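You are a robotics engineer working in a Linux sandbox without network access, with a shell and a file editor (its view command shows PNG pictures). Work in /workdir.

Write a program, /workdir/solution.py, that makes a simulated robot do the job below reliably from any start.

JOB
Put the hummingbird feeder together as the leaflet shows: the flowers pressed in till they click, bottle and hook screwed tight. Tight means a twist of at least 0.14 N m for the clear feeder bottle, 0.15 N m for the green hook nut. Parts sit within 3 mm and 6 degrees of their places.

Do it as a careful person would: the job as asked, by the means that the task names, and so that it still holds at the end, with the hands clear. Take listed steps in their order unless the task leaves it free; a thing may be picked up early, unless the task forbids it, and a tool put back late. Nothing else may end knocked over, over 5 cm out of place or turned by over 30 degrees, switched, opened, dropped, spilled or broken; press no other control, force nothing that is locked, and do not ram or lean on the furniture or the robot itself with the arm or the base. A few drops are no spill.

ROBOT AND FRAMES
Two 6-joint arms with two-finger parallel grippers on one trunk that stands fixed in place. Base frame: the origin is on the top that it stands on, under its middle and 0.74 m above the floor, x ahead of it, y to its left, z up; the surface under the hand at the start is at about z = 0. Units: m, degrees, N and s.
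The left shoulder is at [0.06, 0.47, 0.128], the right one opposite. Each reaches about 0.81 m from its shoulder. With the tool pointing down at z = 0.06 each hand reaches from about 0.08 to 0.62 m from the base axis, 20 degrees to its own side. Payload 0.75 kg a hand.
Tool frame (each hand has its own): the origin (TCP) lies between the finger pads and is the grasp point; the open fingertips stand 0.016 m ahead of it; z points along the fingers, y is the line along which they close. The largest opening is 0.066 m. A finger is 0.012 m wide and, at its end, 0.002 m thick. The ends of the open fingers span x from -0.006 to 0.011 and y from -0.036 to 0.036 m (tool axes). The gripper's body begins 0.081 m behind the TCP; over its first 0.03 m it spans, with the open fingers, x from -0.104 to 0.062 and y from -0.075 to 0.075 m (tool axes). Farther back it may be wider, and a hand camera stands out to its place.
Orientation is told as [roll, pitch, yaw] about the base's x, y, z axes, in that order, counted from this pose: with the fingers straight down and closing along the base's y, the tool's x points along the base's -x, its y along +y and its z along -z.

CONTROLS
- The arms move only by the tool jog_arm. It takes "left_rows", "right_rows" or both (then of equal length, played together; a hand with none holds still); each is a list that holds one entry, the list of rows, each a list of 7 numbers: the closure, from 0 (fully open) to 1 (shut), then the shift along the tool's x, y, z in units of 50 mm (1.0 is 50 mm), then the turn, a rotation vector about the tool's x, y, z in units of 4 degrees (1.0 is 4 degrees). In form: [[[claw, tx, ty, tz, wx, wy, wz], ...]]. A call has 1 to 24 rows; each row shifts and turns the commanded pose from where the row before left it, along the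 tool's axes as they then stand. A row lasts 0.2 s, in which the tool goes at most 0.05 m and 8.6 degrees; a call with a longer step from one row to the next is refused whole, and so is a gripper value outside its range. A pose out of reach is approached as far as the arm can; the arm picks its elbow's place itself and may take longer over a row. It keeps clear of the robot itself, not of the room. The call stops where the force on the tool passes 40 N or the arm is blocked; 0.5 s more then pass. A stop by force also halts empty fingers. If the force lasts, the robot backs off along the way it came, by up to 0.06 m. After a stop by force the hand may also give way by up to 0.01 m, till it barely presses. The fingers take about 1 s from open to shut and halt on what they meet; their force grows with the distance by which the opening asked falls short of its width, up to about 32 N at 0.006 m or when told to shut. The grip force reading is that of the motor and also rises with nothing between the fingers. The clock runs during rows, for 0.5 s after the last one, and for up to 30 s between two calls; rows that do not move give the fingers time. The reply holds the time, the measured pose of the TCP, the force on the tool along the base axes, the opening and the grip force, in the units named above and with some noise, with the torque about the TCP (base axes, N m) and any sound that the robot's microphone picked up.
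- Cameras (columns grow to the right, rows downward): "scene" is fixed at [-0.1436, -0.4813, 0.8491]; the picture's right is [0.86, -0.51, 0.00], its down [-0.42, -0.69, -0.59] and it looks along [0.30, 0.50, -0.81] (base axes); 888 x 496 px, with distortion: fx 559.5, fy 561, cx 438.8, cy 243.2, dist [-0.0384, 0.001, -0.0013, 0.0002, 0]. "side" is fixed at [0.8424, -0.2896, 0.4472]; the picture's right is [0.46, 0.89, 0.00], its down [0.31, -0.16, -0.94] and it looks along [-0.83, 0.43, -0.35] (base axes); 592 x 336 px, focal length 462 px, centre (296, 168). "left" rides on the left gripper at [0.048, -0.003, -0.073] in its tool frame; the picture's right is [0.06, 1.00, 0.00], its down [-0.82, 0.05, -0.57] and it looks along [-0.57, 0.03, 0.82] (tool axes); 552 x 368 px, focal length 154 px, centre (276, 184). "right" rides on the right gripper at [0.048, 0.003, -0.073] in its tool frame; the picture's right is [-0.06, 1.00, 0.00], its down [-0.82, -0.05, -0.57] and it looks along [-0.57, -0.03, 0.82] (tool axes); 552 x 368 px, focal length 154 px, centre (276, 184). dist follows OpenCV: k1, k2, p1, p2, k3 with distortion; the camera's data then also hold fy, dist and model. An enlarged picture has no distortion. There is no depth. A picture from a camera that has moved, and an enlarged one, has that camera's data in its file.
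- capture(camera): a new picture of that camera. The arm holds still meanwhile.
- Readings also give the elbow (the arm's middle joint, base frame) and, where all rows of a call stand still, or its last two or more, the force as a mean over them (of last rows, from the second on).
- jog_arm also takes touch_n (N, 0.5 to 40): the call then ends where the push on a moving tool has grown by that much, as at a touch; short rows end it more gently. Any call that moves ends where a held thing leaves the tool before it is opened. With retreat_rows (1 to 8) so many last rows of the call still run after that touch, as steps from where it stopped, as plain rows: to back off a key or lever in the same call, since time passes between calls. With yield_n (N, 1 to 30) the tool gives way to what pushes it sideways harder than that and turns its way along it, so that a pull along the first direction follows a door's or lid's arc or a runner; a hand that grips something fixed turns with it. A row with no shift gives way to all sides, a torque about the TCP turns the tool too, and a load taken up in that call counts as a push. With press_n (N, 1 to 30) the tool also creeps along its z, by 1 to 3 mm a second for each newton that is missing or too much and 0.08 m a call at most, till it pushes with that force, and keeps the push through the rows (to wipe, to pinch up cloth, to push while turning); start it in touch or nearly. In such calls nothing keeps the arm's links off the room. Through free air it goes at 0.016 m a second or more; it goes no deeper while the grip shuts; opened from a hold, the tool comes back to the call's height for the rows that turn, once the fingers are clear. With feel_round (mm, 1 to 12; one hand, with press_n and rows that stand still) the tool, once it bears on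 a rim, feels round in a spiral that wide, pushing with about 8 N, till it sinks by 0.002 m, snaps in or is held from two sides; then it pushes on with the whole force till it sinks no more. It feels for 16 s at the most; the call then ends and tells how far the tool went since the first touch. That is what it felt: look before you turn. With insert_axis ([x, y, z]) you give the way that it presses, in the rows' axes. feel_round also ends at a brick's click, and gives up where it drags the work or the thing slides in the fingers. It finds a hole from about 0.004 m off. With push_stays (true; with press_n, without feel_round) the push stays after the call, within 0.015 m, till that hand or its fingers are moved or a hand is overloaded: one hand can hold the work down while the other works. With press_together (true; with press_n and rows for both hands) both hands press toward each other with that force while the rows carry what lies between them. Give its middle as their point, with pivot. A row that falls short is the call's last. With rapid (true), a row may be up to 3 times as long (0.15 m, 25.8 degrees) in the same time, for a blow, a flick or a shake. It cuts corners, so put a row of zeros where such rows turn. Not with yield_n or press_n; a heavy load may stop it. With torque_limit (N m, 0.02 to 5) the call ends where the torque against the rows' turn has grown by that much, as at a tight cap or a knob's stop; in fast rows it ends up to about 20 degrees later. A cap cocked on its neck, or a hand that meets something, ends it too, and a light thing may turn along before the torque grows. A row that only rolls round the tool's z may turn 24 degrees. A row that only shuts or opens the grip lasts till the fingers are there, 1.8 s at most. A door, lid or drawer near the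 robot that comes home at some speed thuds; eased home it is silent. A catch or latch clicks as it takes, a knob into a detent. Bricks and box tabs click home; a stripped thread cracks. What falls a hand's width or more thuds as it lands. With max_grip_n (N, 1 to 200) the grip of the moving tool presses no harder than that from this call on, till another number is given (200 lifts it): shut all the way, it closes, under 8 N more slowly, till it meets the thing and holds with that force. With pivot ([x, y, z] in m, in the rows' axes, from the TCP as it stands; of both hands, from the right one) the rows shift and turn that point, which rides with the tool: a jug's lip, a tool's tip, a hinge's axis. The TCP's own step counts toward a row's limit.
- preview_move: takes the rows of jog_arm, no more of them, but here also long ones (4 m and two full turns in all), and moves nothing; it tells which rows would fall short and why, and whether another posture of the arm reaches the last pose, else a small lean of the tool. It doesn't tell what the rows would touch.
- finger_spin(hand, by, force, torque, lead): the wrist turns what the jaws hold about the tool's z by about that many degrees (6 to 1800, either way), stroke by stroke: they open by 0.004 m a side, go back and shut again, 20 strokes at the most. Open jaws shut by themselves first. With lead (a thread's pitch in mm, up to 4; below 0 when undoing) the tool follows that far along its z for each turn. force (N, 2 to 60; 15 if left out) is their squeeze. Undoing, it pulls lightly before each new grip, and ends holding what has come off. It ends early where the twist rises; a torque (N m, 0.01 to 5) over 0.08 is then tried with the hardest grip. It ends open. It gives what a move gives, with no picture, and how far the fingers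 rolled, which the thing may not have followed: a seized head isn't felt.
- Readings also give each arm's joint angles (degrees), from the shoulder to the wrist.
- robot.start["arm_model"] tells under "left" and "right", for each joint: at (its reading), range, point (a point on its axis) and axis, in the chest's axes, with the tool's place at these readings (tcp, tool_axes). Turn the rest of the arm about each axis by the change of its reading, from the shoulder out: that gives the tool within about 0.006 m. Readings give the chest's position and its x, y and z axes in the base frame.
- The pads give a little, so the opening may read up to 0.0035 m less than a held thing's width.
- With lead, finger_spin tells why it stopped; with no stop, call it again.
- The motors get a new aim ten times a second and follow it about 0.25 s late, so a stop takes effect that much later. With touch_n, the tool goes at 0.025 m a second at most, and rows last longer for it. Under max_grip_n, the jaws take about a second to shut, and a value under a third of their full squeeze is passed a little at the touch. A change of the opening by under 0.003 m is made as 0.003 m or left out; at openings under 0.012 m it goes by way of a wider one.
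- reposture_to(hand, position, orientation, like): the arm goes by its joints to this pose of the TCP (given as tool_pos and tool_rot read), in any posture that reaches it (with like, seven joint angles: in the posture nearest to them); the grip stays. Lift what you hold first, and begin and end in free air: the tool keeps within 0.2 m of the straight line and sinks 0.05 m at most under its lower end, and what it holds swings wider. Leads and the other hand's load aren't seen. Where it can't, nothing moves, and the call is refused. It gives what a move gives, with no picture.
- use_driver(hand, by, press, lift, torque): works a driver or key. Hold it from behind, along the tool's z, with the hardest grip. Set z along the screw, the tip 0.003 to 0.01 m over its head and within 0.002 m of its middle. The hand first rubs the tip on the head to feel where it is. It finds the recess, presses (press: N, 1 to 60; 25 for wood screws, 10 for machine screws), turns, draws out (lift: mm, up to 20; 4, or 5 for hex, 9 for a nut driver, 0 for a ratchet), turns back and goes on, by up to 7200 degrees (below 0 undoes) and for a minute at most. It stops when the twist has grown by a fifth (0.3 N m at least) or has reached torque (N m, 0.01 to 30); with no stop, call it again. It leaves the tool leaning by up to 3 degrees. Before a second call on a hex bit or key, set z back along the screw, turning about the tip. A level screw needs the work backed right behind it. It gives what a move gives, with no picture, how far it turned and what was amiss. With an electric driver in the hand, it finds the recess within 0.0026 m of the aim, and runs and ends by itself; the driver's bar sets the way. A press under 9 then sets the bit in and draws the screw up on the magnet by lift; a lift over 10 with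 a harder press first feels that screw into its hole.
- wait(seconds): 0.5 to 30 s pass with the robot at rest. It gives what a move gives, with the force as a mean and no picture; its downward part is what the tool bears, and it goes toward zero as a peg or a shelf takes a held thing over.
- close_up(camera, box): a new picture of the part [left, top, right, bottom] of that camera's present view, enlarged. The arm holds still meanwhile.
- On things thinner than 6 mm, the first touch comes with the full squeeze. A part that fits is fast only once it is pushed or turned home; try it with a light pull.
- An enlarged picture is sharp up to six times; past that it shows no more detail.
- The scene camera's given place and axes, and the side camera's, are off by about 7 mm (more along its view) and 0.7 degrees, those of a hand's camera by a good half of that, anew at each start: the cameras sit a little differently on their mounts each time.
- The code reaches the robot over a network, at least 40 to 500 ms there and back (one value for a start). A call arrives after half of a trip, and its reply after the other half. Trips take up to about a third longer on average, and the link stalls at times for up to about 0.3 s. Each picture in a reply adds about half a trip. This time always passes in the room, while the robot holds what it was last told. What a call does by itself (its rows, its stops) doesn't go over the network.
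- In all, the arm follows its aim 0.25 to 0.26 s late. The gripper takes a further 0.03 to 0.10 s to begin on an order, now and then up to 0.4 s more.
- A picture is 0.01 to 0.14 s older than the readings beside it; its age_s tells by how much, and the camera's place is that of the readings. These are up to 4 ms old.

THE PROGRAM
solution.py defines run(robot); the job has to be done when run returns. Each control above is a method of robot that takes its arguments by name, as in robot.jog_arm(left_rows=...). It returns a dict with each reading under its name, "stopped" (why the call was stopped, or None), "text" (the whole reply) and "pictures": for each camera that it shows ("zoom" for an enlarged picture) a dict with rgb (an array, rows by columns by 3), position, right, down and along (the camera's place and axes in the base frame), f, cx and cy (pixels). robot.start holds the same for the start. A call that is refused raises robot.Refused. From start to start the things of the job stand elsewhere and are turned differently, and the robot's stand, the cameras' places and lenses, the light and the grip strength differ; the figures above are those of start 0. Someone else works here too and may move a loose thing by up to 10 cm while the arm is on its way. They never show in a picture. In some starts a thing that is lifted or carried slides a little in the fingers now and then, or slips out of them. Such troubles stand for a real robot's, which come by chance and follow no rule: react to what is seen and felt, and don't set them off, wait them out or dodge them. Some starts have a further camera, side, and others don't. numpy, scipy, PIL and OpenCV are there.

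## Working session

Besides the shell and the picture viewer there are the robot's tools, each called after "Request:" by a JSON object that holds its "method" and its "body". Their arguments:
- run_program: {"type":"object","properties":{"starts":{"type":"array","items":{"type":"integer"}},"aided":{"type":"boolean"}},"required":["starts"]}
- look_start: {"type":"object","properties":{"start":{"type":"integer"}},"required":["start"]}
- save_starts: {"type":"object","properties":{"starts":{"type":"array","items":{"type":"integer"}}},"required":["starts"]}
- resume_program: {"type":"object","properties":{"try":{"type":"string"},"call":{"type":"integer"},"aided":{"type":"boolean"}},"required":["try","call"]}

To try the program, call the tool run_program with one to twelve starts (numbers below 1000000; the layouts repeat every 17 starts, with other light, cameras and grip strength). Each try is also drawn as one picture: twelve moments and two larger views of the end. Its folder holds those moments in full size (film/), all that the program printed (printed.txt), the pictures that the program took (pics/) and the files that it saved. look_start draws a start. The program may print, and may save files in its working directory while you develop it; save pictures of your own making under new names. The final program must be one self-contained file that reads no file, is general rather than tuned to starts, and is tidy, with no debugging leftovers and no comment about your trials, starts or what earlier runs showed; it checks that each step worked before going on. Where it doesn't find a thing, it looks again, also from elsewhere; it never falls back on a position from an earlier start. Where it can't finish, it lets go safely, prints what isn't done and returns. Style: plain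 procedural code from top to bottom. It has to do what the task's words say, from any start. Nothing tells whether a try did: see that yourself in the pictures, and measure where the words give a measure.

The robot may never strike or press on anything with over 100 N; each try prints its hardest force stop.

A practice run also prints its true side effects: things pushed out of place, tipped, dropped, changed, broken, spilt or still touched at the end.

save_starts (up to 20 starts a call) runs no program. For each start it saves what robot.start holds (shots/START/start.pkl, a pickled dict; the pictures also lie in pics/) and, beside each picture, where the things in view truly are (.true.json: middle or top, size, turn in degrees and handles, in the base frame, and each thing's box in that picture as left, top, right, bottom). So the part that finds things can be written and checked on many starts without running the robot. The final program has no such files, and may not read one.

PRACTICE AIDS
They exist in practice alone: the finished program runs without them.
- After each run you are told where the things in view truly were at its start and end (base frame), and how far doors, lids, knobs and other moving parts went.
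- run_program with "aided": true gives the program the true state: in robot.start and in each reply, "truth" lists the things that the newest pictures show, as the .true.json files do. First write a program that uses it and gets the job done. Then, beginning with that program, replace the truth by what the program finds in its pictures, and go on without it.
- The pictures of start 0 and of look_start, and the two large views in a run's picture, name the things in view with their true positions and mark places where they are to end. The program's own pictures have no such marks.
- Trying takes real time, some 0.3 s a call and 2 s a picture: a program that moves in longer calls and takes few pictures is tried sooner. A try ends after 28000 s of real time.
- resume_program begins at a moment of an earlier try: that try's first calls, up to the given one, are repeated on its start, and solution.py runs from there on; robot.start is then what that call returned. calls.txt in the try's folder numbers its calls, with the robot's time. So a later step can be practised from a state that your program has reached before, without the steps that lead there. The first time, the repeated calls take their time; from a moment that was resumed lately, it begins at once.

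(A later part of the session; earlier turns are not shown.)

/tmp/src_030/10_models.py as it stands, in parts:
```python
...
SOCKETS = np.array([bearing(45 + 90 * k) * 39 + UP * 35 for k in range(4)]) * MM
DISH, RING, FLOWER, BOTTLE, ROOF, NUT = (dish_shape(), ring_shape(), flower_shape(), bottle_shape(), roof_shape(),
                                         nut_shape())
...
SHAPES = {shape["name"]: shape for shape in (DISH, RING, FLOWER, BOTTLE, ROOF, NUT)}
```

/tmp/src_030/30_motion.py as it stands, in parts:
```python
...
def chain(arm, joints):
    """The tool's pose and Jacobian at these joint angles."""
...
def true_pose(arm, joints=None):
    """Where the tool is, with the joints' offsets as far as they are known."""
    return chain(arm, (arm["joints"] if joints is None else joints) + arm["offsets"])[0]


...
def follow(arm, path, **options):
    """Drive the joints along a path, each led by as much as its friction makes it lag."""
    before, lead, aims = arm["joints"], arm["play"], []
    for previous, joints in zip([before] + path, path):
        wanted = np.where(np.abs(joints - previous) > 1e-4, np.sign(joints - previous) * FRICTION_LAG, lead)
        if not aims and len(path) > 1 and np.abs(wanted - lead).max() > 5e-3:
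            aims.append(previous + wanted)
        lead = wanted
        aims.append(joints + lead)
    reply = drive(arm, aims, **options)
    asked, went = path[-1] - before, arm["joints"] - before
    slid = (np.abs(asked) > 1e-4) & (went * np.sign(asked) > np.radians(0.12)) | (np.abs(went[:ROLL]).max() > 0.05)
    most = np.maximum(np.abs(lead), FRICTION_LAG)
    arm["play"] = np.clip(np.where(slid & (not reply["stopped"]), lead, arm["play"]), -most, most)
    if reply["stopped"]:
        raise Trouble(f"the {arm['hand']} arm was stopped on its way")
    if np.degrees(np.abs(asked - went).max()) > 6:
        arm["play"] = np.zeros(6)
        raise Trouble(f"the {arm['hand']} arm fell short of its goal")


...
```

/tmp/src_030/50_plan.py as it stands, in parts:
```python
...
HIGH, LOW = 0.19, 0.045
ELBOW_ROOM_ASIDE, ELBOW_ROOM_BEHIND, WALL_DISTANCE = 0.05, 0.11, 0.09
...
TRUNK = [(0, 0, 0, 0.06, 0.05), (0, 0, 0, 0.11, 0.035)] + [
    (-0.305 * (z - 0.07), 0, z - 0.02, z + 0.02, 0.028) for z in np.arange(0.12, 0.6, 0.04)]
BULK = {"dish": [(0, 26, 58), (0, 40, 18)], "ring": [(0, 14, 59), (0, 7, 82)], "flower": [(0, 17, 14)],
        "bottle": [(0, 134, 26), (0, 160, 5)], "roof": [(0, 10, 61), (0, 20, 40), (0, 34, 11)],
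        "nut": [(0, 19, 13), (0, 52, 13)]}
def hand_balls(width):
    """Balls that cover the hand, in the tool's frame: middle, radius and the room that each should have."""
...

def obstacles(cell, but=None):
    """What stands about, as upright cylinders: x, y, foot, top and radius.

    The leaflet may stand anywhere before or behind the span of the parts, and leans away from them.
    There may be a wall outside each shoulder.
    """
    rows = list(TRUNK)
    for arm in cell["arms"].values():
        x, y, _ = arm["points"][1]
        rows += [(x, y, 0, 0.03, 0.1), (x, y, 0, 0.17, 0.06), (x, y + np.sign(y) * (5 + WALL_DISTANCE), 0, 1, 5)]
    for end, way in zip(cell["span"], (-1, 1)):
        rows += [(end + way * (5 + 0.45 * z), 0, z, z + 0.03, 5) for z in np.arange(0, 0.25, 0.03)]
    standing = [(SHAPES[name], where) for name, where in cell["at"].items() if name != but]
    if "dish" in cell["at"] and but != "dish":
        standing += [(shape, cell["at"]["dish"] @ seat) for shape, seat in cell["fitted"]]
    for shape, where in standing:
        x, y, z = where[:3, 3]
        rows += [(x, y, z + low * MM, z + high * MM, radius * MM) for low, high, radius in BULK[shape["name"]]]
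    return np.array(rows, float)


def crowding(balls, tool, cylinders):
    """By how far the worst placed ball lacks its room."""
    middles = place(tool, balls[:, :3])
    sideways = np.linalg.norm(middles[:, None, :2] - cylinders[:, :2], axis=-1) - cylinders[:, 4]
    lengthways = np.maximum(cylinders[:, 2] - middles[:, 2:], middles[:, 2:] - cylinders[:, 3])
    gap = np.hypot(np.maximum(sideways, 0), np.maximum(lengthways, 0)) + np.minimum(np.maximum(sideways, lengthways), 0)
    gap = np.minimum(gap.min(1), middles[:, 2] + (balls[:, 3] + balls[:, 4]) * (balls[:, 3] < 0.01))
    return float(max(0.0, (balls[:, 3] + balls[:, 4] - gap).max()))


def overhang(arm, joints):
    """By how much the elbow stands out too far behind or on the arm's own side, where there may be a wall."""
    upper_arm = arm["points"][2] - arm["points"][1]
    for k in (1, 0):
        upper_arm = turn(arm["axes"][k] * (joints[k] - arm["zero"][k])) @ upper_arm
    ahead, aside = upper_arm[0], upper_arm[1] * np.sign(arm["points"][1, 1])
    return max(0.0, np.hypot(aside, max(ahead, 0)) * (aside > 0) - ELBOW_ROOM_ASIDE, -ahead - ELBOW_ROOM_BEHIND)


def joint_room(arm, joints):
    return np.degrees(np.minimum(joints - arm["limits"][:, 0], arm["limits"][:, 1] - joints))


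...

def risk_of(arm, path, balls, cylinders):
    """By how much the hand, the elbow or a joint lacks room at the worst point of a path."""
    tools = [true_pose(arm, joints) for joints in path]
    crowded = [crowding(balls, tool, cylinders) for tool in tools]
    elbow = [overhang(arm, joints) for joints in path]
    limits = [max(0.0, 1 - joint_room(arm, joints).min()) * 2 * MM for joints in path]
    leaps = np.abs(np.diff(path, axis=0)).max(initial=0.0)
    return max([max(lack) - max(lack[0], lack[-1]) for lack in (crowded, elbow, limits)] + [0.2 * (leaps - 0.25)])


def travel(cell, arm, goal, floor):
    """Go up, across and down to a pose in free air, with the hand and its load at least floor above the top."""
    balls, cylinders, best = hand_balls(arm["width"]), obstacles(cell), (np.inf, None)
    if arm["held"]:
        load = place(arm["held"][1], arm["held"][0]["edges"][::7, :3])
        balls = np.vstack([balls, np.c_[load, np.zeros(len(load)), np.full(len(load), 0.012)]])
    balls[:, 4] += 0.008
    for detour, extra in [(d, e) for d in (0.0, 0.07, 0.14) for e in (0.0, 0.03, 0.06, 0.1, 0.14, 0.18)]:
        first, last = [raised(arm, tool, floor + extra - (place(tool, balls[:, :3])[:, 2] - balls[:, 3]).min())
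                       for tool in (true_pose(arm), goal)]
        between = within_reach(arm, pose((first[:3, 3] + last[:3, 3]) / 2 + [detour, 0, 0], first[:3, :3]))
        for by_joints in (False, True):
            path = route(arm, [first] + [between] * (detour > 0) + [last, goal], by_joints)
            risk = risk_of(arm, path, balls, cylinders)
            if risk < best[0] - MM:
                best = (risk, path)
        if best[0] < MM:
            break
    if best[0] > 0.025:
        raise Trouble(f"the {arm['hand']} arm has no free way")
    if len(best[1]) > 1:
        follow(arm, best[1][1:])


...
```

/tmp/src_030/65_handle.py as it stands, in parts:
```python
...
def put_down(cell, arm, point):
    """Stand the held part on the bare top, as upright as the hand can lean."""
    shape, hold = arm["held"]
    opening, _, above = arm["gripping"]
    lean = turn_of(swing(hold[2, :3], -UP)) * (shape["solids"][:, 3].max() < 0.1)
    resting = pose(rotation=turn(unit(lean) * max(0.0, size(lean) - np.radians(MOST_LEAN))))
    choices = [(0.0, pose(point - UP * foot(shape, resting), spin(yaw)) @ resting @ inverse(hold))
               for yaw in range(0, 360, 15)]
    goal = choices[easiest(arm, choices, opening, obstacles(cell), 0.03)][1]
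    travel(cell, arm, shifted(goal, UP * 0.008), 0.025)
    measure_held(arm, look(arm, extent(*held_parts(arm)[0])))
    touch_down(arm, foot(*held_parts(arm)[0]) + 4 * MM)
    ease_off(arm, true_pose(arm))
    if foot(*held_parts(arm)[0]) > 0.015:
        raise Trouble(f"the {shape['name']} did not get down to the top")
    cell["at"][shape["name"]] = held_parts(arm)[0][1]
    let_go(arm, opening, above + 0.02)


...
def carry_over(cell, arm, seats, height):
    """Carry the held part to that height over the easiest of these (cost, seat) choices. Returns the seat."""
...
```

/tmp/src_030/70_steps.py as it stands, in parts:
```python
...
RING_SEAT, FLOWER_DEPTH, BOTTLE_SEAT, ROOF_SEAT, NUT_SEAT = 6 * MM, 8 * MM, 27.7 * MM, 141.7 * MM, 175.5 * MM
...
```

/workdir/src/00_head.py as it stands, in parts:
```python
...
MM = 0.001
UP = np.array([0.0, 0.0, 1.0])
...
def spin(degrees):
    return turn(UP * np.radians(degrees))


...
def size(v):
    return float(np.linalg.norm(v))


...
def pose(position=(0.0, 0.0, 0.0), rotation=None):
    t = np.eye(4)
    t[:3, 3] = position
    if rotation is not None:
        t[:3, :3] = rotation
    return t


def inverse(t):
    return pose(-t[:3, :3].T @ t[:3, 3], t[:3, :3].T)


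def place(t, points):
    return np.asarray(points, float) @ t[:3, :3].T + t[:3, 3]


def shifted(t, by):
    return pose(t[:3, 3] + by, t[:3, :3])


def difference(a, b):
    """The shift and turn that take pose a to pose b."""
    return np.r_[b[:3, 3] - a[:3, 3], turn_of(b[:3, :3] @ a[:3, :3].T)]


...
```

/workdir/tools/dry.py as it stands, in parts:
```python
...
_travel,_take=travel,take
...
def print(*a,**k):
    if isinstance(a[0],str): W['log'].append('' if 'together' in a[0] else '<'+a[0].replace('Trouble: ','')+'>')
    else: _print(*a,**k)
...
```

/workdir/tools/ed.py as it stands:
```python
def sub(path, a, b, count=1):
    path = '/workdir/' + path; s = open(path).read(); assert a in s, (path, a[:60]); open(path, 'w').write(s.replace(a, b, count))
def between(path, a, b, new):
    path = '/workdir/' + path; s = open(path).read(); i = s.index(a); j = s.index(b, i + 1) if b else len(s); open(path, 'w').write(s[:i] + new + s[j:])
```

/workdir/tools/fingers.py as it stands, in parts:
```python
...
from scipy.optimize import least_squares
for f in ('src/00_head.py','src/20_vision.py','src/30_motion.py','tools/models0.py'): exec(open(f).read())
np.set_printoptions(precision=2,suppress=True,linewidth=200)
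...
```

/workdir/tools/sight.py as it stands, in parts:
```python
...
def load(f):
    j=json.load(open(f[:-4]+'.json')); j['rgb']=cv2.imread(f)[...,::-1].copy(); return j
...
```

```bash
cd /workdir && cat > /tmp/t11.py <<'EOF'
exec(open('/workdir/tools/dev.py').read())
R='/workdir/runs/032_start111/'
c=pickle.load(open(R+'ck_148.pkl','rb')); arm=c['arms']['right']
c['fitted']=[(SHAPES[n],t) for n,t in c['fitted']]
F=pickle.load(open(R+'follow.pkl','rb')); V=pickle.load(open(R+'views.pkl','rb'))
f=[f for f in F if f['call']==167][0]; arm['joints']=f['q']+f['went']; arm['width']=.025
w=V[49]['fits'][-1][2]; arm['held']=(FLOWER,inverse(true_pose(arm))@w)
position=SOCKETS[1]-UP*FLOWER_DEPTH
_risk=risk_of
def risk_of(arm,path,balls,cyl):
    r=_risk(arm,path,balls,cyl); T=[true_pose(arm,j) for j in path]
    a=np.array([crowding(balls,t,cyl) for t in T])*1e3; b=np.array([crowding(balls,t,cyl[:len(TRUNK)]) for t in T])*1e3
    print('risk %.1f'%(r*1e3),'all',a[[0,a.argmax(),-1]],'trunk',b[[0,b.argmax(),-1]]); return r
def follow(arm,path): print('goal',true_pose(arm,path[-1])[:3].round(2).tolist()); raise SystemExit
carry_over(c,arm,[(0.0,pose(position,spin(y))) for y in range(0,360,15)],0.03)
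EOF
python3 /tmp/t11.py; cat tools/dry.py
```

```text
risk 19.6 all [ 3.24 22.87  0.  ] trunk [ 3.24 22.87  0.  ]
risk 31.4 all [ 3.24 34.6   0.  ] trunk [ 3.24 34.6   0.  ]
risk 11.1 all [ 3.24 14.37  0.  ] trunk [ 3.24 14.37  0.  ]
risk 20.5 all [ 3.24 23.78  0.  ] trunk [ 3.24 23.78  0.  ]
risk 9.0 all [ 3.24 12.25  0.  ] trunk [ 3.24 12.25  0.  ]
risk 14.4 all [ 3.24 17.6   0.  ] trunk [ 3.24 17.6   0.  ]
risk 0.5 all [3.24 3.72 0.  ] trunk [3.24 3.72 0.  ]
risk 5.8 all [3.24 9.04 0.  ] trunk [3.24 9.04 0.  ]
goal [[-0.0, -1.0, -0.01, 0.13], [-1.0, 0.0, -0.0, 0.04], [0.0, 0.01, -1.0, 0.08]]
"""Kinematic dry run with true places: usage dry.py layouts... ; reports elbow overhang, joint limits, crowding."""
exec(open('/workdir/tools/dev.py').read())
import time
FRICTION_LAG=np.zeros(6); W={}; VERB=os.environ.get('V')
def note(arm,q):
    by=W['step']+'/'+W.get('fn','')
    cyl=obstacles(W['cell'],W.get('but',())); cyl=cyl[cyl[:,4]<1]
    c=crowding(hand_balls(arm['width'])*[1,1,1,1,0],true_pose(arm,q),cyl) if W.get('fn')=='travel' else 0
    for k,v in (('elbow',overhang(arm,q)/MM-8),('limit',-joint_room(arm,q).min()),('crowd',c/MM-2)):
        if v>0: W['bad'][(by,k)]=max(W['bad'].get((by,k),0),round(v))
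def jog(arm,rows,**o):
    t=chain(arm,arm['joints'])[0]; q=arm['joints']
    for r in rows:
        t=t@pose(np.array(r[1:4])*.05,turn(np.radians(np.array(r[4:])*4))); q=joints_for(arm,t,q); note(arm,q); W['rows']+=1
    arm.update(joints=q,read=t,force=np.zeros(3),moment=np.zeros(3),width=(1-arm['grip'])*.066 if arm['grip']<1 else W.get('w',0))
    return {'stopped':None,'text':''}
_travel,_take=travel,take
def travel(*a):
    W['fn']='travel'; _travel(*a); W['fn']=''
def take(cell,arm,shape,holds,grip=None):
    W['w']=(grip or GRIPS[shape['name']])[1]; p=cell['at'][shape['name']]; _take(cell,arm,shape,holds,grip)
    W['T']=[(n,t) for n,t in W['T'] if not(n==shape['name'] and size(t[:3,3]-p[:3,3])<.01)]
    W['log'].append(f"{shape['name'][:3]}:{arm['hand'][0]}{angle_between(true_pose(arm)[:3,2],-UP):.0f}")
_put_down=put_down
def put_down(cell,arm,point):
    n=arm['held'][0]['name']; _put_down(cell,arm,point); cell['at'][n]=pose(point,upright(cell['at'][n])[:3,:3]); W['T'].append((n,cell['at'][n]))
    W['log'].append(f"->{(point[:2]*1e3).round().astype(int)}")
def near(shape,p,r): return sorted([t for n,t in W['T'] if n==shape['name'] and size(t[:2,3]-p[:2])<r],key=lambda t:size(t[:2,3]-p[:2]))
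def sightings(cell,shape,pictures): return [t[:3,3] for t in near(shape,np.zeros(3),1)]
def fixed_pictures(cell):
    if cell['working']: park(cell,cell['arms'][cell['working']])
def overview(cell,arm): cell['bare']=W['bare']
def measure_fallen(*a): return None
def likely_places(shape,view,p,reach,count): return [(1,t[:3,3]) for t in near(shape,p,reach)]
def measure(arm,shape,where,afresh=False): return (near(shape,where[:3,3],.02)+[None])[0]
def find_mount(arm): return True
def measure_held(*a): return True
def check_held(arm): pass
def disturb(n):
    rng=W['rng']; T=W['T']; i=[k for k,_ in T].index(n); r={'dish':.082 if W['cell']['fitted'] else .06,'ring':.082,'roof':.061,'nut':.013,'flower':.04,'bottle':.05}
    for _ in range(200):
        t=shifted(T[i][1],bearing(rng.uniform(0,360))*rng.uniform(.05,.1))
        if size(t[:2,3])>r[n]+.055 and -.09+r[n]<t[0,3]<.35-r[n] and all(size(t[:2,3]-u[:2,3])>r[n]+r[m]+.005 for m,u in T if m!=n): T[i]=(n,t); break
    W['log'].append(f"[{n} moved {(T[i][1][:2,3]*1e3).round().astype(int)}]")
def _dish(cell):
    if W.get('when')==len(cell['fitted']) and cell['loose'] is None and W['step']!='survey': W['when']=None; disturb('dish')
    if not near(DISH,cell['at']['dish'][:3,3],.02): raise Trouble('dish gone')
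def check_both(cell,arm,seat):
    _dish(cell); return held_parts(arm)[0][1][:3,3]-(cell['at']['dish']@seat)[:3,3]
def inspect(cell,arm,shape,seat): return seat
def touch_down(arm,depth): move(arm,shifted(true_pose(arm),-UP*depth)); return depth
def bear_down(*a): pass
def press_till_click(arm,f): arm['heard']='snap' if len(f)>5 or not os.environ.get('P') else ''
def run_down(cell,arm,seat,h,f): roll(arm,100,10)
def tighten(*a): return True
def stud_tip(cell,arm,drift=0.0):
    if arm['held']: _dish(cell)
    return place(cell['at']['dish'],UP*STUD_TIP)
def look(*a): pass
def fit(shape,where,*a,**k): return where,1
if os.environ.get('X'): exec(open(os.environ['X']).read())
for _n in ('put_ring','put_flower','put_bottle','put_roof','put_nut','survey'):
    def _w(f,n=_n):
        def g(cell): W['step']=n; return f(cell)
        g.__name__=n; return g
    globals()[_n]=_w(globals()[_n])
STEPS=[(n,globals()[f.__name__]) for n,f in STEPS]
_assemble=assemble
def assemble(cell): W['cell']=cell; _assemble(cell)
_print=print
def print(*a,**k):
    if isinstance(a[0],str): W['log'].append('' if 'together' in a[0] else '<'+a[0].replace('Trouble: ','')+'>')
    else: _print(*a,**k)
for s in map(int,sys.argv[1:]):
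    st=pickle.load(open(f'/workdir/shots/{s%17}/start.pkl','rb')); rng=np.random.default_rng(s)
    class R:
        start=st; Refused=KeyboardInterrupt
        def capture(camera): return st
    T=[]; bare=(MAP[...,0]>-.08)
    for t in truth_of(s%17):
        k=kind_of(t['name']); c=np.array(t['centre'])
        if k: T.append((k,pose((c[0],c[1],SH[k]['rest']),spin(t['yaw']))))
        elif 'board' in t['name']:
            l=np.abs((MAP-c)@spin(t['yaw'])); bare&=~((l[...,0]<.105)&(l[...,1]<.06))
    W.update(T=T,bad={},log=[],rows=0,step='set',bare=bare,cell={'arms':{},'span':(-9,9),'at':{},'fitted':[]},rng=rng,when=None); t0=time.time()
    if 17<=s<170: disturb(('dish','ring','roof','nut')[rng.integers(4)])
    if s>=170: W['when']=(0,1,3,5,6,7)[rng.integers(6)]
    run(R)
    print(s,*W['log'],'rows',W['rows'],f'{time.time()-t0:.0f}s',{f'{a}:{b}':v for (a,b),v in W['bad'].items()},flush=True)
```

```bash
cd /workdir; python3 - <<'EOF'
import glob,re,os
for d in ('031_start106','031_start108'):
    C=[l.split() for l in open(f'/workdir/runs/{d}/calls.txt') if l[0].isdigit()]
    P=sorted(os.path.basename(p) for p in glob.glob(f'/workdir/runs/{d}/pics/*.png')+glob.glob(f'/workdir/runs/{d}/pics/*.jpg'))
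    print(d,len(P),P[:3],P[-2:]); print(' '.join(f"{c[0]}@{float(c[1]):.0f}" for c in C if c[3]=='capture'))
    print(' '.join(p[:-4] for p in P if 'zoom' not in p))
EOF
ls runs/031_start108/film | tr '\n' ' '
```

```text
031_start106 154 ['000_left.png', '000_right.png', '000_scene.png'] ['575_zoom.png', '598_zoom.png']
3@3 8@12 10@12 11@12 13@22 16@28 19@33 24@46 45@71 49@77 53@82 81@122 108@170 145@227 182@284 229@342 266@390 302@434 412@635 422@650 457@702
000_left 000_right 000_scene 000_side 003_right 009_left 011_scene 012_side 015_right 019_right 023_right 030_left 055_left 060_left 064_left 099_right 131_left 173_right 214_right 264_right 304_right 342_right 459_left 469_left 506_right
031_start108 143 ['000_left.png', '000_right.png', '000_scene.png'] ['602_zoom.png', '622_zoom.png']
3@4 7@7 9@7 10@7 12@13 16@21 19@23 22@26 58@75 108@142 161@199 238@286 278@334 316@380 410@540 420@556 465@619
000_left 000_right 000_scene 000_side 003_right 008_left 010_scene 011_side 014_left 019_left 022_left 026_left 070_right 130_left 189_left 272_left 315_left 356_left 456_right 466_right 513_left
00_0s.png 01_32s.png 02_70s.png 03_104s.png 04_150s.png 05_210s.png 06_260s.png 07_359s.png 08_502s.png 09_621s.png 10_729s.png 11_810s.png 
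```

```bash
cd /workdir && python3 - <<'EOF'
import cv2,glob,numpy as np
F=sorted(glob.glob('runs/031_start108/film/*.png'))[3:11]
I=[cv2.imread(f) for f in F]; h,w=I[0].shape[:2]; print(h,w)
I=[cv2.resize(i,(440,int(440*h/w))) for i in I]
P=[cv2.resize(cv2.imread(f'runs/031_start108/pics/{n}_left.png'),(440,I[0].shape[0])) for n in ('130','189','272','315','356')]
I+=P[1:]
cv2.imwrite('pics/a.png',np.vstack([np.hstack(I[k:k+3]) for k in range(0,12,3)]))
EOF
awk '$1>=18 && $1<=46' runs/031_start106/calls.txt | awk '{printf "%s@%s:%s ", $1,$2,substr($4,1,3)}'; echo; grep -E '==' runs/032_start106/log.txt | head -24 | tr '\n' ';' | sed 's/== //g'
```

```text
400 640
18@32.7:jog 19@32.9:cap 20@33.2:clo 21@39.3:jog 22@42.4:jog 23@45.9:jog 24@46.1:cap 25@46.5:clo 26@48.0:jog 27@50.1:jog 28@50.3:clo 29@52.0:jog 30@52.2:clo 31@53.9:jog 32@54.1:clo 33@55.6:jog 34@55.8:clo 35@58.0:jog 36@59.1:jog 37@61.2:jog 38@61.4:clo 39@63.1:jog 40@64.2:jog 41@65.7:jog 42@67.4:jog 43@68.2:jog 44@71.2:jog 45@71.3:cap 46@71.7:clo 
[11 11s] find  bottle;[11 11s] look_from_above  right bottle;[14 21s] find  nut right;[14 21s] look_from_above  right nut;[18 30s] find  dish right;[18 30s] look_from_above  right dish;[21 35s] move_feeder ;[21 35s] find_to_take  dish;[21 35s] find  dish;[23 45s] look_from_above  left dish;[26 48s] take  left dish;[39 64s] put_down  left;[44 72s] let_go left;[46 75s] move_nut ;[46 75s] find_to_take  nut;[46 75s] find  nut;[47 80s] look_from_above  right nut;[51 87s] take  right nut;[71 110s] put_aside  right;[71 110s] put_down  right;[76 119s] let_go right;[78 122s] put_ring ;[78 122s] find_to_take  ring;[78 122s] find  ring;
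```

View /workdir/pics/a.png

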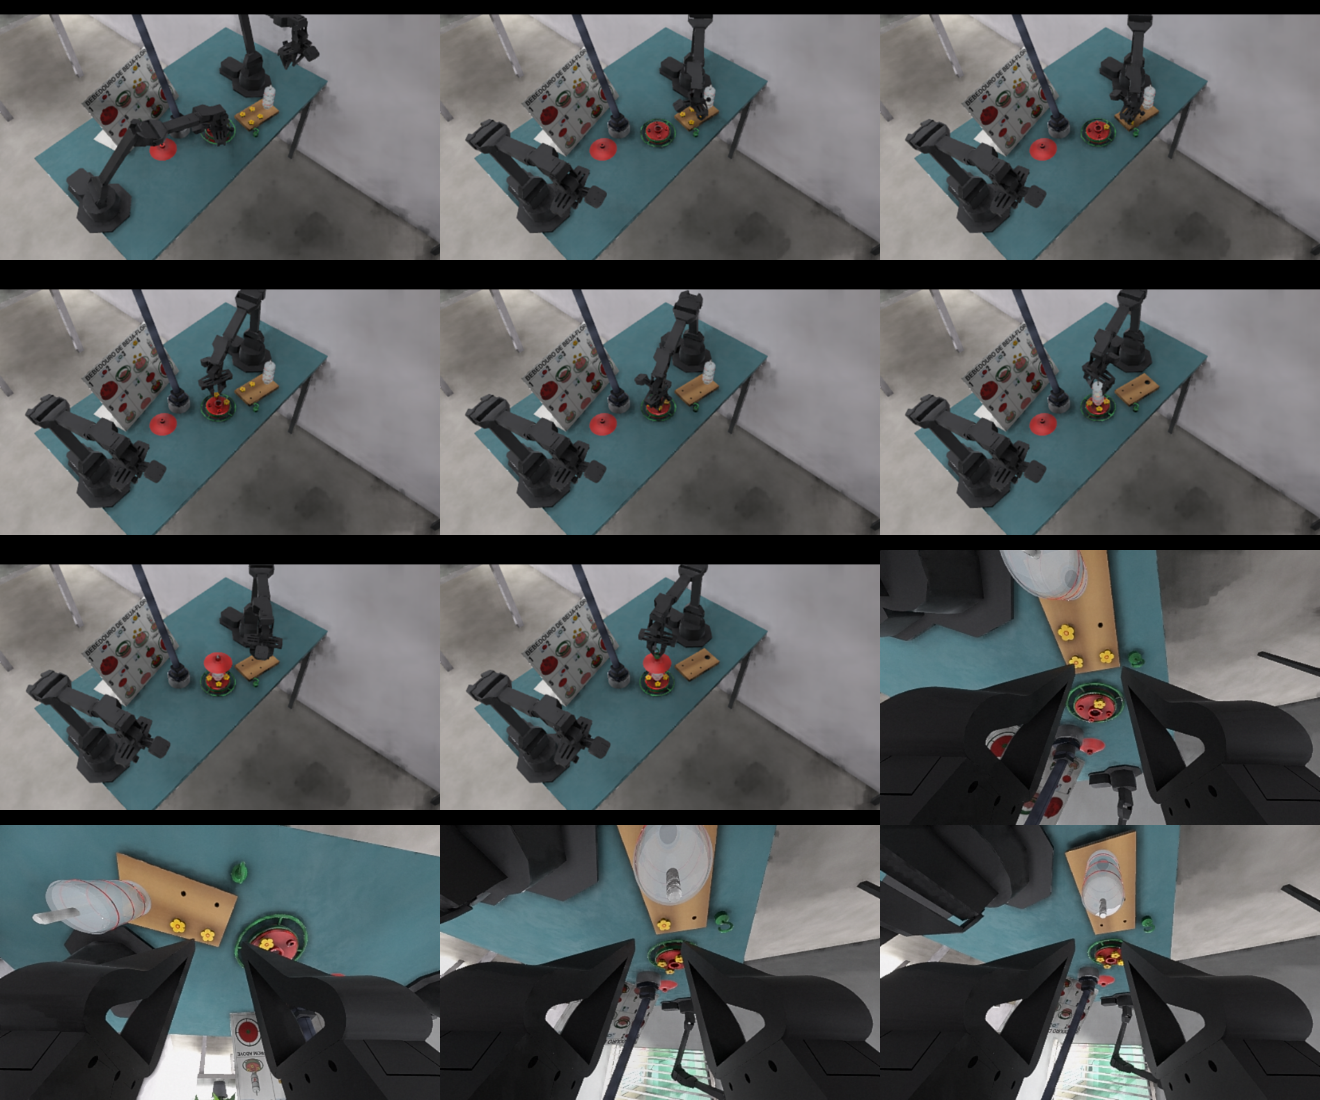

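```bash
cd /workdir && python3 - <<'EOF'
import cv2,glob,numpy as np,os
P=[p for p in sorted(glob.glob('runs/031_start108/pics/*.png')) if 356<=int(os.path.basename(p)[:3])<=385][:12]
print([os.path.basename(p) for p in P])
I=[cv2.resize(cv2.imread(p),(330,220)) for p in P]
while len(I)%4: I.append(I[0]*0)
cv2.imwrite('pics/a.png',np.vstack([np.hstack(I[k:k+4]) for k in range(0,len(I),4)]))
EOF
cat > solution.py <<'EOF'
def run(robot):
    print(robot.start["stopped"], robot.start["left_tool_pos"], robot.start["left_tool_rot"], robot.start["left_joint angles"], robot.start["left_elbow"], robot.start["left_ft_force"])
EOF
```

```text
['356_left.png', '357_zoom.png', '360_zoom.png', '364_zoom.png', '368_zoom.png', '370_zoom.png', '374_zoom.png', '377_zoom.png', '381_zoom.png']
```

View /workdir/pics/a.png

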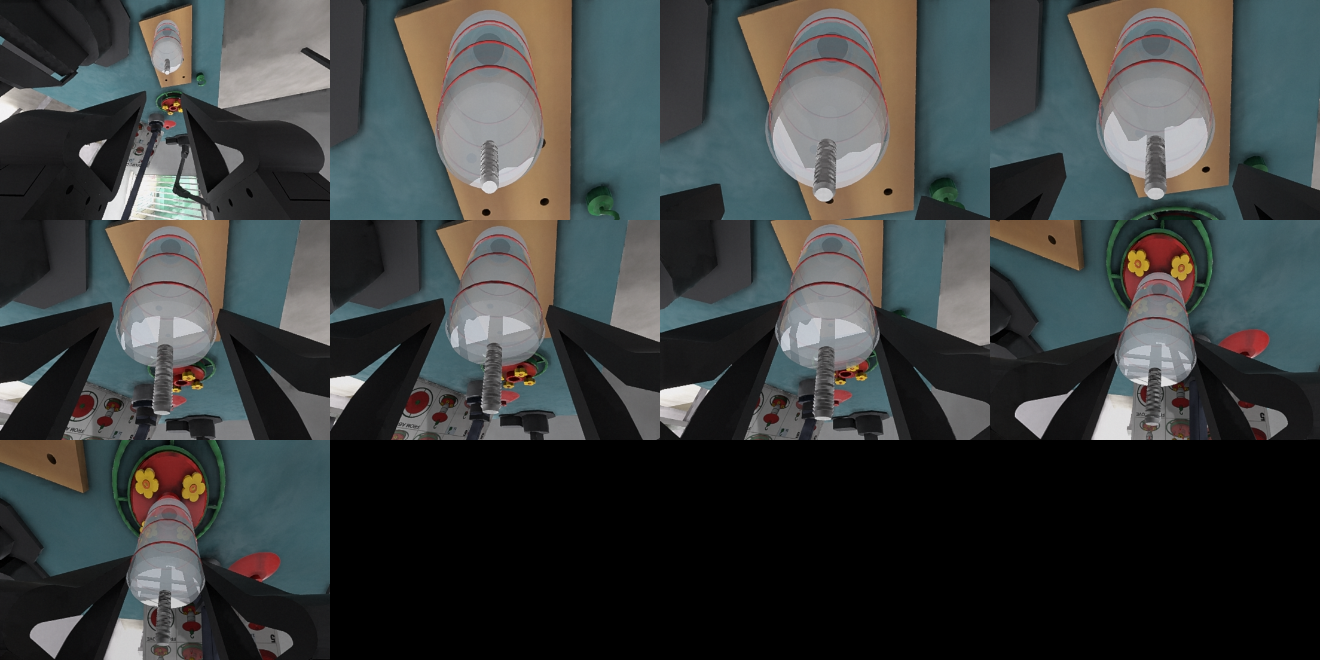

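Request:
{"method": "resume_program", "body": {"try": "031_start106", "call": 39}}

```text
start 106: the program ran to its end; ended at 63 s after 0 calls; force stops 0; side effects: none; picture: runs/033_start106/film.png
truly, at the start (base frame, m): red feeder dish middle [0.154, 0.058, 0.02], turned -67.0 degrees; green perch ring middle [0.066, 0.266, 0.006], turned -82.0 degrees; red feeder roof middle [0.25, 0.218, 0.017], turned -97.0 degrees; yellow feeder flower middle [0.017, -0.204, 0.019], turned -65.0 degrees; yellow feeder flower middle [0.042, -0.258, 0.019], turned -65.0 degrees; yellow feeder flower middle [0.071, -0.178, 0.019], turned -65.0 degrees; yellow feeder flower middle [0.097, -0.232, 0.019], turned -65.0 degrees; clear feeder bottle middle [0.099, -0.308, 0.086], turned -65.0 degrees; green hook nut middle [0.074, -0.107, 0.026], turned -109.0 degrees; leaflet middle [0.48, 0.265, 0.133], turned -84.0 degrees; drying board middle [0.071, -0.249, 0.009], turned -65.0 degrees
truly, at the end (base frame, m): red feeder dish middle [0.156, 0.044, 0.02], turned -63.0 degrees; green perch ring middle [0.066, 0.266, 0.006], turned -82.0 degrees; red feeder roof middle [0.25, 0.218, 0.017], turned -97.0 degrees; yellow feeder flower middle [0.017, -0.204, 0.019], turned -65.0 degrees; yellow feeder flower middle [0.042, -0.258, 0.019], turned -65.0 degrees; yellow feeder flower middle [0.071, -0.178, 0.019], turned -65.0 degrees; yellow feeder flower middle [0.097, -0.232, 0.019], turned -65.0 degrees; clear feeder bottle middle [0.099, -0.308, 0.086], turned -65.0 degrees; green hook nut middle [0.074, -0.107, 0.026], turned -109.0 degrees; drying board middle [0.071, -0.249, 0.009], turned -65.0 degrees; leaflet middle [0.48, 0.265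, 0.133], turned -84.0 degrees
stopped in row 5 (left hand): the held thing left the tool; the commanded pose is now the measured one [0.1412, 0.0064, 0.0565] [-1.5, -2.2, -59.5] [79.8, 26.0, 0.0, 86.6, 0.7, 64.9, 19.9] [0.0931, 0.2878, 0.372] [0.2, -1.0, 1.0]
```

```bash
cd /workdir && printf 'def run(robot):\n    print(robot.start.get("left_tool_pos"))\n' > solution.py; awk '$1>=298 && $1<=320' runs/031_start108/calls.txt | awk '{printf "%s@%s:%s ", $1,$2,substr($4,1,3)}'; echo;  awk '$1>320 && $1<=340' runs/031_start108/calls.txt | awk '{printf "%s@%s:%s ", $1,$2,substr($4,1,3)}'
```

```text
298@357.8:jog 299@359.0:jog 300@360.2:jog 301@361.4:jog 302@362.6:jog 303@363.8:jog 304@365.0:jog 305@365.1:clo 306@367.9:jog 307@369.5:jog 308@369.6:clo 309@371.4:jog 310@373.2:jog 311@374.2:jog 312@376.0:jog 313@376.1:clo 314@376.5:clo 315@380.4:jog 316@380.5:cap 317@380.6:clo 318@382.1:jog 319@383.7:jog 320@383.8:clo 
321@385.5:jog 322@386.7:jog 323@387.9:jog 324@388.0:clo 325@390.1:jog 326@391.3:jog 327@392.5:jog 328@392.6:clo 329@393.9:jog 330@394.0:clo 331@395.9:jog 332@396.9:jog 333@398.9:jog 334@398.9:clo 335@403.5:jog 336@403.6:clo 337@405.4:jog 338@406.6:jog 339@407.8:jog 340@407.9:clo 
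```

Request:
{"method": "resume_program", "body": {"try": "031_start108", "call": 331}}

```text
start 108: the program ran to its end; ended at 396 s after 0 calls; force stops 0; side effects: feeder bottle is still touched; picture: runs/034_start108/film.png
truly, at the start (base frame, m): red feeder dish middle [0.148, 0.104, 0.02], turned 94.0 degrees; green perch ring middle [0.206, -0.135, 0.006], turned 110.0 degrees; red feeder roof middle [0.024, -0.123, 0.017], turned 90.0 degrees; yellow feeder flower middle [0.195, 0.227, 0.019], turned 64.0 degrees; yellow feeder flower middle [0.221, 0.281, 0.019], turned 64.0 degrees; yellow feeder flower middle [0.141, 0.254, 0.019], turned 64.0 degrees; yellow feeder flower middle [0.168, 0.308, 0.019], turned 64.0 degrees; clear feeder bottle middle [0.225, 0.356, 0.086], turned 64.0 degrees; green hook nut middle [0.066, 0.219, 0.026], turned 77.0 degrees; drying board middle [0.196, 0.298, 0.009], turned 64.0 degrees
truly, at the end (base frame, m): red feeder dish middle [0.147, 0.109, 0.02], turned 94.0 degrees; green perch ring middle [0.147, 0.109, 0.012], turned -86.0 degrees; red feeder roof middle [0.024, -0.123, 0.017], turned 90.0 degrees; yellow feeder flower middle [0.116, 0.134, 0.036], turned 176.0 degrees; yellow feeder flower middle [0.173, 0.139, 0.036], turned 51.0 degrees; yellow feeder flower middle [0.177, 0.084, 0.036], turned 62.0 degrees; yellow feeder flower middle [0.121, 0.08, 0.036], turned 136.0 degrees; clear feeder bottle middle [0.228, 0.376, 0.086], turned 79.0 degrees; green hook nut middle [0.283, 0.214, 0.026], turned 5.0 degrees; drying board middle [0.215, 0.313, 0.009], turned 79.0 degrees
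[0.2285, 0.3835, 0.1193]
```

```bash
cd /workdir && awk '$1>=40 && $1<=58' runs/031_start108/calls.txt | awk '{printf "%s@%s:%s ", $1,$2,substr($4,1,3)}'; python3 - <<'EOF'
import cv2,glob,numpy as np,os
P=[p for p in sorted(glob.glob('runs/031_start108/pics/*.png')) if 40<=int(os.path.basename(p)[:3])<=66][-3:]
F=sorted(glob.glob('runs/031_start108/film/*.png'))[1:3]
print([os.path.basename(p) for p in F+P])
I=[cv2.imread(f)[100:300,280:580] for f in F]+[cv2.resize(cv2.imread(p),(300,200)) for p in P[-2:]]
cv2.imwrite('pics/a.png',np.hstack(I))
EOF
```

```text
40@44.5:jog 41@45.7:jog 42@46.9:jog 43@48.1:jog 44@49.3:jog 45@50.3:jog 46@52.3:jog 47@52.4:clo 48@56.1:jog 49@56.2:clo 50@57.9:jog 51@59.2:jog 52@61.2:jog 53@62.2:jog 54@64.2:jog 55@69.7:jog 56@71.5:jog 57@74.7:jog 58@74.8:cap ['01_32s.png', '02_70s.png', '044_zoom.png', '055_zoom.png', '058_zoom.png']
```

View /workdir/pics/a.png

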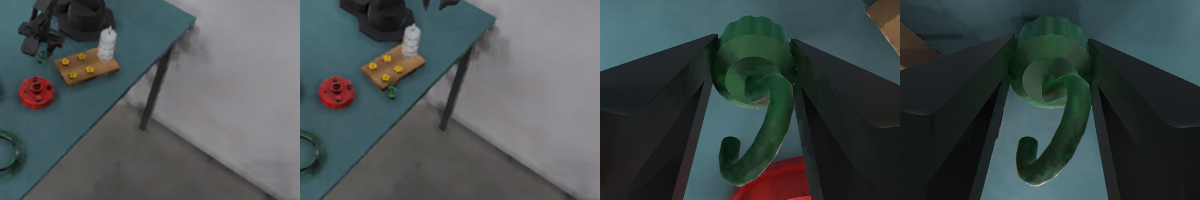

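```bash
cd /workdir; python3 - <<'EOF'
exec(open('/workdir/tools/dev.py').read())
E=[]
for d in sorted(glob.glob('/workdir/runs/0[23][029]_start*')):
    ck=sorted(glob.glob(d+'/ck_*.pkl'))
    if not ck or not os.path.exists(d+'/follow.pkl'): continue
    A=pickle.load(open(ck[0],'rb'))['arms']
    for f in pickle.load(open(d+'/follow.pkl','rb')):
        if f['by']!='trim':
            a=A[f['hand']]; e=difference(chain(a,f['q']+f['went'])[0],chain(a,f['q']+f['asked'])[0])
            E.append((size(e[:3])*1e3,np.degrees(size(e[3:])),np.degrees(np.abs(f['asked']-f['went']).max()),d[-11:],f['call'],f['by']))
X=np.array([e[:3] for e in E]); print(len(E),np.percentile(X,[50,90,99,99.9],axis=0))
for k in (0,1,2): print([(round(e[0]),round(e[1],1),round(e[2],1),*e[3:]) for e in sorted(E,key=lambda e:-e[k])[:4]])
EOF
```

```text
3261 [[ 2.55  0.47  0.56]
 [ 6.3   1.42  1.39]
 [11.11  1.99  2.45]
 [14.7   2.33  4.57]]
[(155, np.float64(18.2), np.float64(37.7), '020_start16', 160, 'travel'), (17, np.float64(1.7), np.float64(1.3), '029_start25', 26, 'travel'), (15, np.float64(2.4), np.float64(2.6), '020_start16', 180, 'move'), (15, np.float64(1.5), np.float64(1.4), '030_start25', 24, 'travel')]
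[(155, np.float64(18.2), np.float64(37.7), '020_start16', 160, 'travel'), (1, np.float64(2.8), np.float64(3.1), '32_start111', 171, 'move'), (15, np.float64(2.4), np.float64(2.6), '020_start16', 180, 'move'), (7, np.float64(2.3), np.float64(2.3), '32_start111', 107, 'travel')]
[(155, np.float64(18.2), np.float64(37.7), '020_start16', 160, 'travel'), (5, np.float64(0.6), np.float64(5.4), '32_start108', 368, 'move'), (3, np.float64(0.1), np.float64(4.8), '32_start102', 507, 'move'), (1, np.float64(0.3), np.float64(4.7), '029_start33', 641, 'move')]
```

```bash
cd /workdir && python3 - <<'EOF'
exec(open('tools/ed.py').read())
P='src/50_plan.py'
between(P,'def obstacles(','def overhang(','''def obstacles(cell, but=None):
    """What stands about, as upright cylinders: x, y, foot, top, radius and the number of the thing (0 for the trunk).

    The leaflet may stand anywhere before or behind the span of the parts, and leans away from them.
    There may be a wall outside each shoulder.
    """
    things = [TRUNK]
    for arm in cell["arms"].values():
        x, y, _ = arm["points"][1]
        things.append([(x, y, 0, 0.03, 0.1), (x, y, 0, 0.17, 0.06)])
        things.append([(x, y + np.sign(y) * (5 + WALL_DISTANCE), 0, 1, 5)])
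    for end, way in zip(cell["span"], (-1, 1)):
        things.append([(end + way * (5 + 0.45 * z), 0, z, z + 0.03, 5) for z in np.arange(0, 0.25, 0.03)])
    standing = [(SHAPES[name], where) for name, where in cell["at"].items() if name != but]
    if "dish" in cell["at"] and but != "dish":
        standing += [(shape, cell["at"]["dish"] @ seat) for shape, seat in cell["fitted"]]
    for shape, where in standing:
        x, y, z = where[:3, 3]
        things.append([(x, y, z + low * MM, z + high * MM, radius * MM) for low, high, radius in BULK[shape["name"]]])
    return np.array([(*row, number) for number, rows in enumerate(things) for row in rows], float)


def lacking(balls, tool, cylinders):
    """By how far each ball lacks its room from each cylinder and, in the last column, from the top."""
    middles = place(tool, balls[:, :3])
    sideways = np.linalg.norm(middles[:, None, :2] - cylinders[:, :2], axis=-1) - cylinders[:, 4]
    lengthways = np.maximum(cylinders[:, 2] - middles[:, 2:], middles[:, 2:] - cylinders[:, 3])
    gap = np.hypot(np.maximum(sideways, 0), np.maximum(lengthways, 0)) + np.minimum(np.maximum(sideways, lengthways), 0)
    needed = balls[:, 3:4] + balls[:, 4:5]
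    return np.maximum(np.c_[needed - gap, needed * (balls[:, 3:4] >= 0.01) - middles[:, 2:]], 0)


def crowding(balls, tool, cylinders):
    return float(lacking(balls, tool, cylinders).max())


''')
between(P,'def risk_of(','def travel(','''def risk_of(arm, path, balls, cylinders):
    """How much more room a path lacks on the way than at its ends, summed over the things and the parts of the arm."""
    lacks = np.array([lacking(balls, true_pose(arm, joints), cylinders) for joints in path])
    things, parts = np.r_[cylinders[:, 5], -1], np.digitize(balls[:, 3], (0.1 * MM, 16.5 * MM))
    courses = [lacks[:, parts == part][:, :, things == thing].max((1, 2)) * (2 if thing == 0 else 1)
               for thing in set(things) for part in set(parts)]
    courses.append([overhang(arm, joints) for joints in path])
    courses.append([max(0.0, 1 - joint_room(arm, joints).min()) * 2 * MM for joints in path])
    leaps = np.abs(np.diff(path, axis=0)).max(initial=0.0)
    return sum(max(lack) - max(lack[0], lack[-1]) for lack in courses) + 0.2 * max(0.0, leaps - 0.25)


''')
sub(P,'if best[0] > 0.025:','if best[0] > 0.035:')
sub('src/30_motion.py','''    if np.degrees(np.abs(asked - went).max()) > 6:
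''','''    short = difference(true_pose(arm), true_pose(arm, path[-1]))
    if size(short[:3]) > 0.03 or np.degrees(size(short[3:])) > 6:
''')
sub('src/65_handle.py','shifted(goal, UP * 0.008), 0.025)','shifted(goal, UP * 0.008), LOW)')
# dry run: report the chosen risk, trunk gap
sub('tools/dry.py','''    for k,v in (('elbow',''','''    tg=crowding(hand_balls(arm['width'])*[1,1,1,1,0]+[0,0,0,0,.1],true_pose(arm,q),np.array(TRUNK,float))-.1
    for k,v in (('trunk',tg/MM+15),('elbow',''')
sub('tools/dry.py','''def travel(*a):
    W['fn']='travel'; _travel(*a); W['fn']=\'\'''','''_risk=risk_of
def risk_of(*a): r=_risk(*a); W['risks'].append(r); return r
def travel(*a):
    W['fn']='travel'; W['risks']=[]; _travel(*a); W['fn']=''; r=min(W['risks'])/MM; k=(W['step']+'/'+sys._getframe(1).f_code.co_name,'risk')
    if r>4: W['bad'][k]=max(W['bad'].get(k,0),round(r))''')
EOF
grep -n 'np.array(TRUNK\|crowding(' src/*.py | cut -c1-150; timeout 570 tools/dryall.sh 0 16 | sed -e 's/.*rows//' | cut -c1-220
```

```text
src/50_plan.py:58:def crowding(balls, tool, cylinders):
src/50_plan.py:94:    costs = [cost + max(crowding(balls, shifted(tool, UP * up), cylinders) for up in {0.0, lift / 2, lift}) / MM
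src/60_find.py:78:    if crowding(hand_balls(arm["width"]), goal, obstacles(cell)) > 0.02:
src/65_handle.py:38:    if crowding(hand_balls(opening) * [1, 1, 1, 1, 0], choices[k][1], cylinders[cylinders[:, 4] < 1]) > 3 * MM:
 1043 3s {'survey/:trunk': 0}
 930 4s {}
 1142 5s {}
 1210 4s {}
 1228 4s {'survey/:trunk': 0}
 1136 4s {'survey/:trunk': 1}
 1016 4s {'survey/:trunk': 0}
 1094 4s {'survey/:trunk': 0}
 1081 5s {}
 1163 4s {'put_ring/:trunk': 0}
 1119 4s {'survey/:trunk': 0}
 1008 3s {}
 1081 4s {}
 1081 4s {'survey/:trunk': 0}
 1069 4s {'survey/:trunk': 0, 'put_flower/:trunk': 1}
 1062 4s {}
 1092 4s {}
```

```bash
cd /workdir && sed -i 's/z - 0.02, z + 0.02, 0.028) for z/z - 0.02, z + 0.02, 0.034) for z/' src/50_plan.py && sed -i "s/('trunk',tg\/MM+15)/('trunk',tg\/MM+8)/" tools/dry.py && timeout 575 tools/dryall.sh 0 119 > /tmp/dry_new.txt; wc -l /tmp/dry_new.txt; grep -v '{}$' /tmp/dry_new.txt | sed -E -e 's/^([0-9]+) (\[[^]]*\]\])?.*rows [0-9]+ [0-9]+s/\1 \2/' | cut -c1-200; echo; grep '<' /tmp/dry_new.txt | sed -E 's/(nut|rin|flo|bot|roo|dis):[lr][0-9]+ //g; s/rows.*//' | cut -c1-200
```

```text
120 /tmp/dry_new.txt
101 [ring moved [ 55 366]] {'put_ring/travel:elbow': 8}

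34 [dish moved [213 -31]] <the nut was not found.> ->[ 180 -205]  
116 [dish moved [208 -35]] <the nut was not found.> ->[295 140] ->[200 -10]  
```

```bash
cd /workdir && cp -r src /tmp/src_032; python3 - <<'EOF'
import cv2,glob,numpy as np,os
P=[p for p in sorted(glob.glob('runs/031_start102/pics/*.png')) if 10<=int(os.path.basename(p)[:3])<=60][:16]
print([os.path.basename(p)[:-4] for p in P])
I=[cv2.resize(cv2.imread(p),(330,220)) for p in P]
while len(I)%4: I.append(I[0]*0)
cv2.imwrite('pics/a.png',np.vstack([np.hstack(I[k:k+4]) for k in range(0,len(I),4)]))
EOF
grep -E 'fit nut|== ' runs/032_start102/log.txt | head -12 | cut -c1-120
```

```text
['010_left', '011_zoom', '012_scene', '013_side', '017_right', '018_zoom', '021_right', '025_scene', '026_side', '028_right', '031_right', '032_zoom', '039_left', '040_zoom', '045_right', '046_zoom']
[11 11s] == find  bottle
[11 11s] == look_from_above  right bottle
[15 25s] == find  nut right
[15 25s] == look_from_above  right nut
[18 28s] v6 fit nut 0.64 moved [0.7 1.9 0.3] [-0.3 -0.   0.7] at [137.7 -87.1   0.3] tilt 0.3
[18 28s] v6 fit nut 0.82 moved [0.7 1.9 0.2] [-0.  -0.  -2.3] at [137.7 -87.1   0.2] tilt 0.0
[18 28s] == find  dish right
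[18 28s] == look_from_above  right dish
[21 30s] == move_nut 
[21 30s] == find_to_take  nut
[21 30s] == find  nut
[21 30s] == look_from_above  right nut
```

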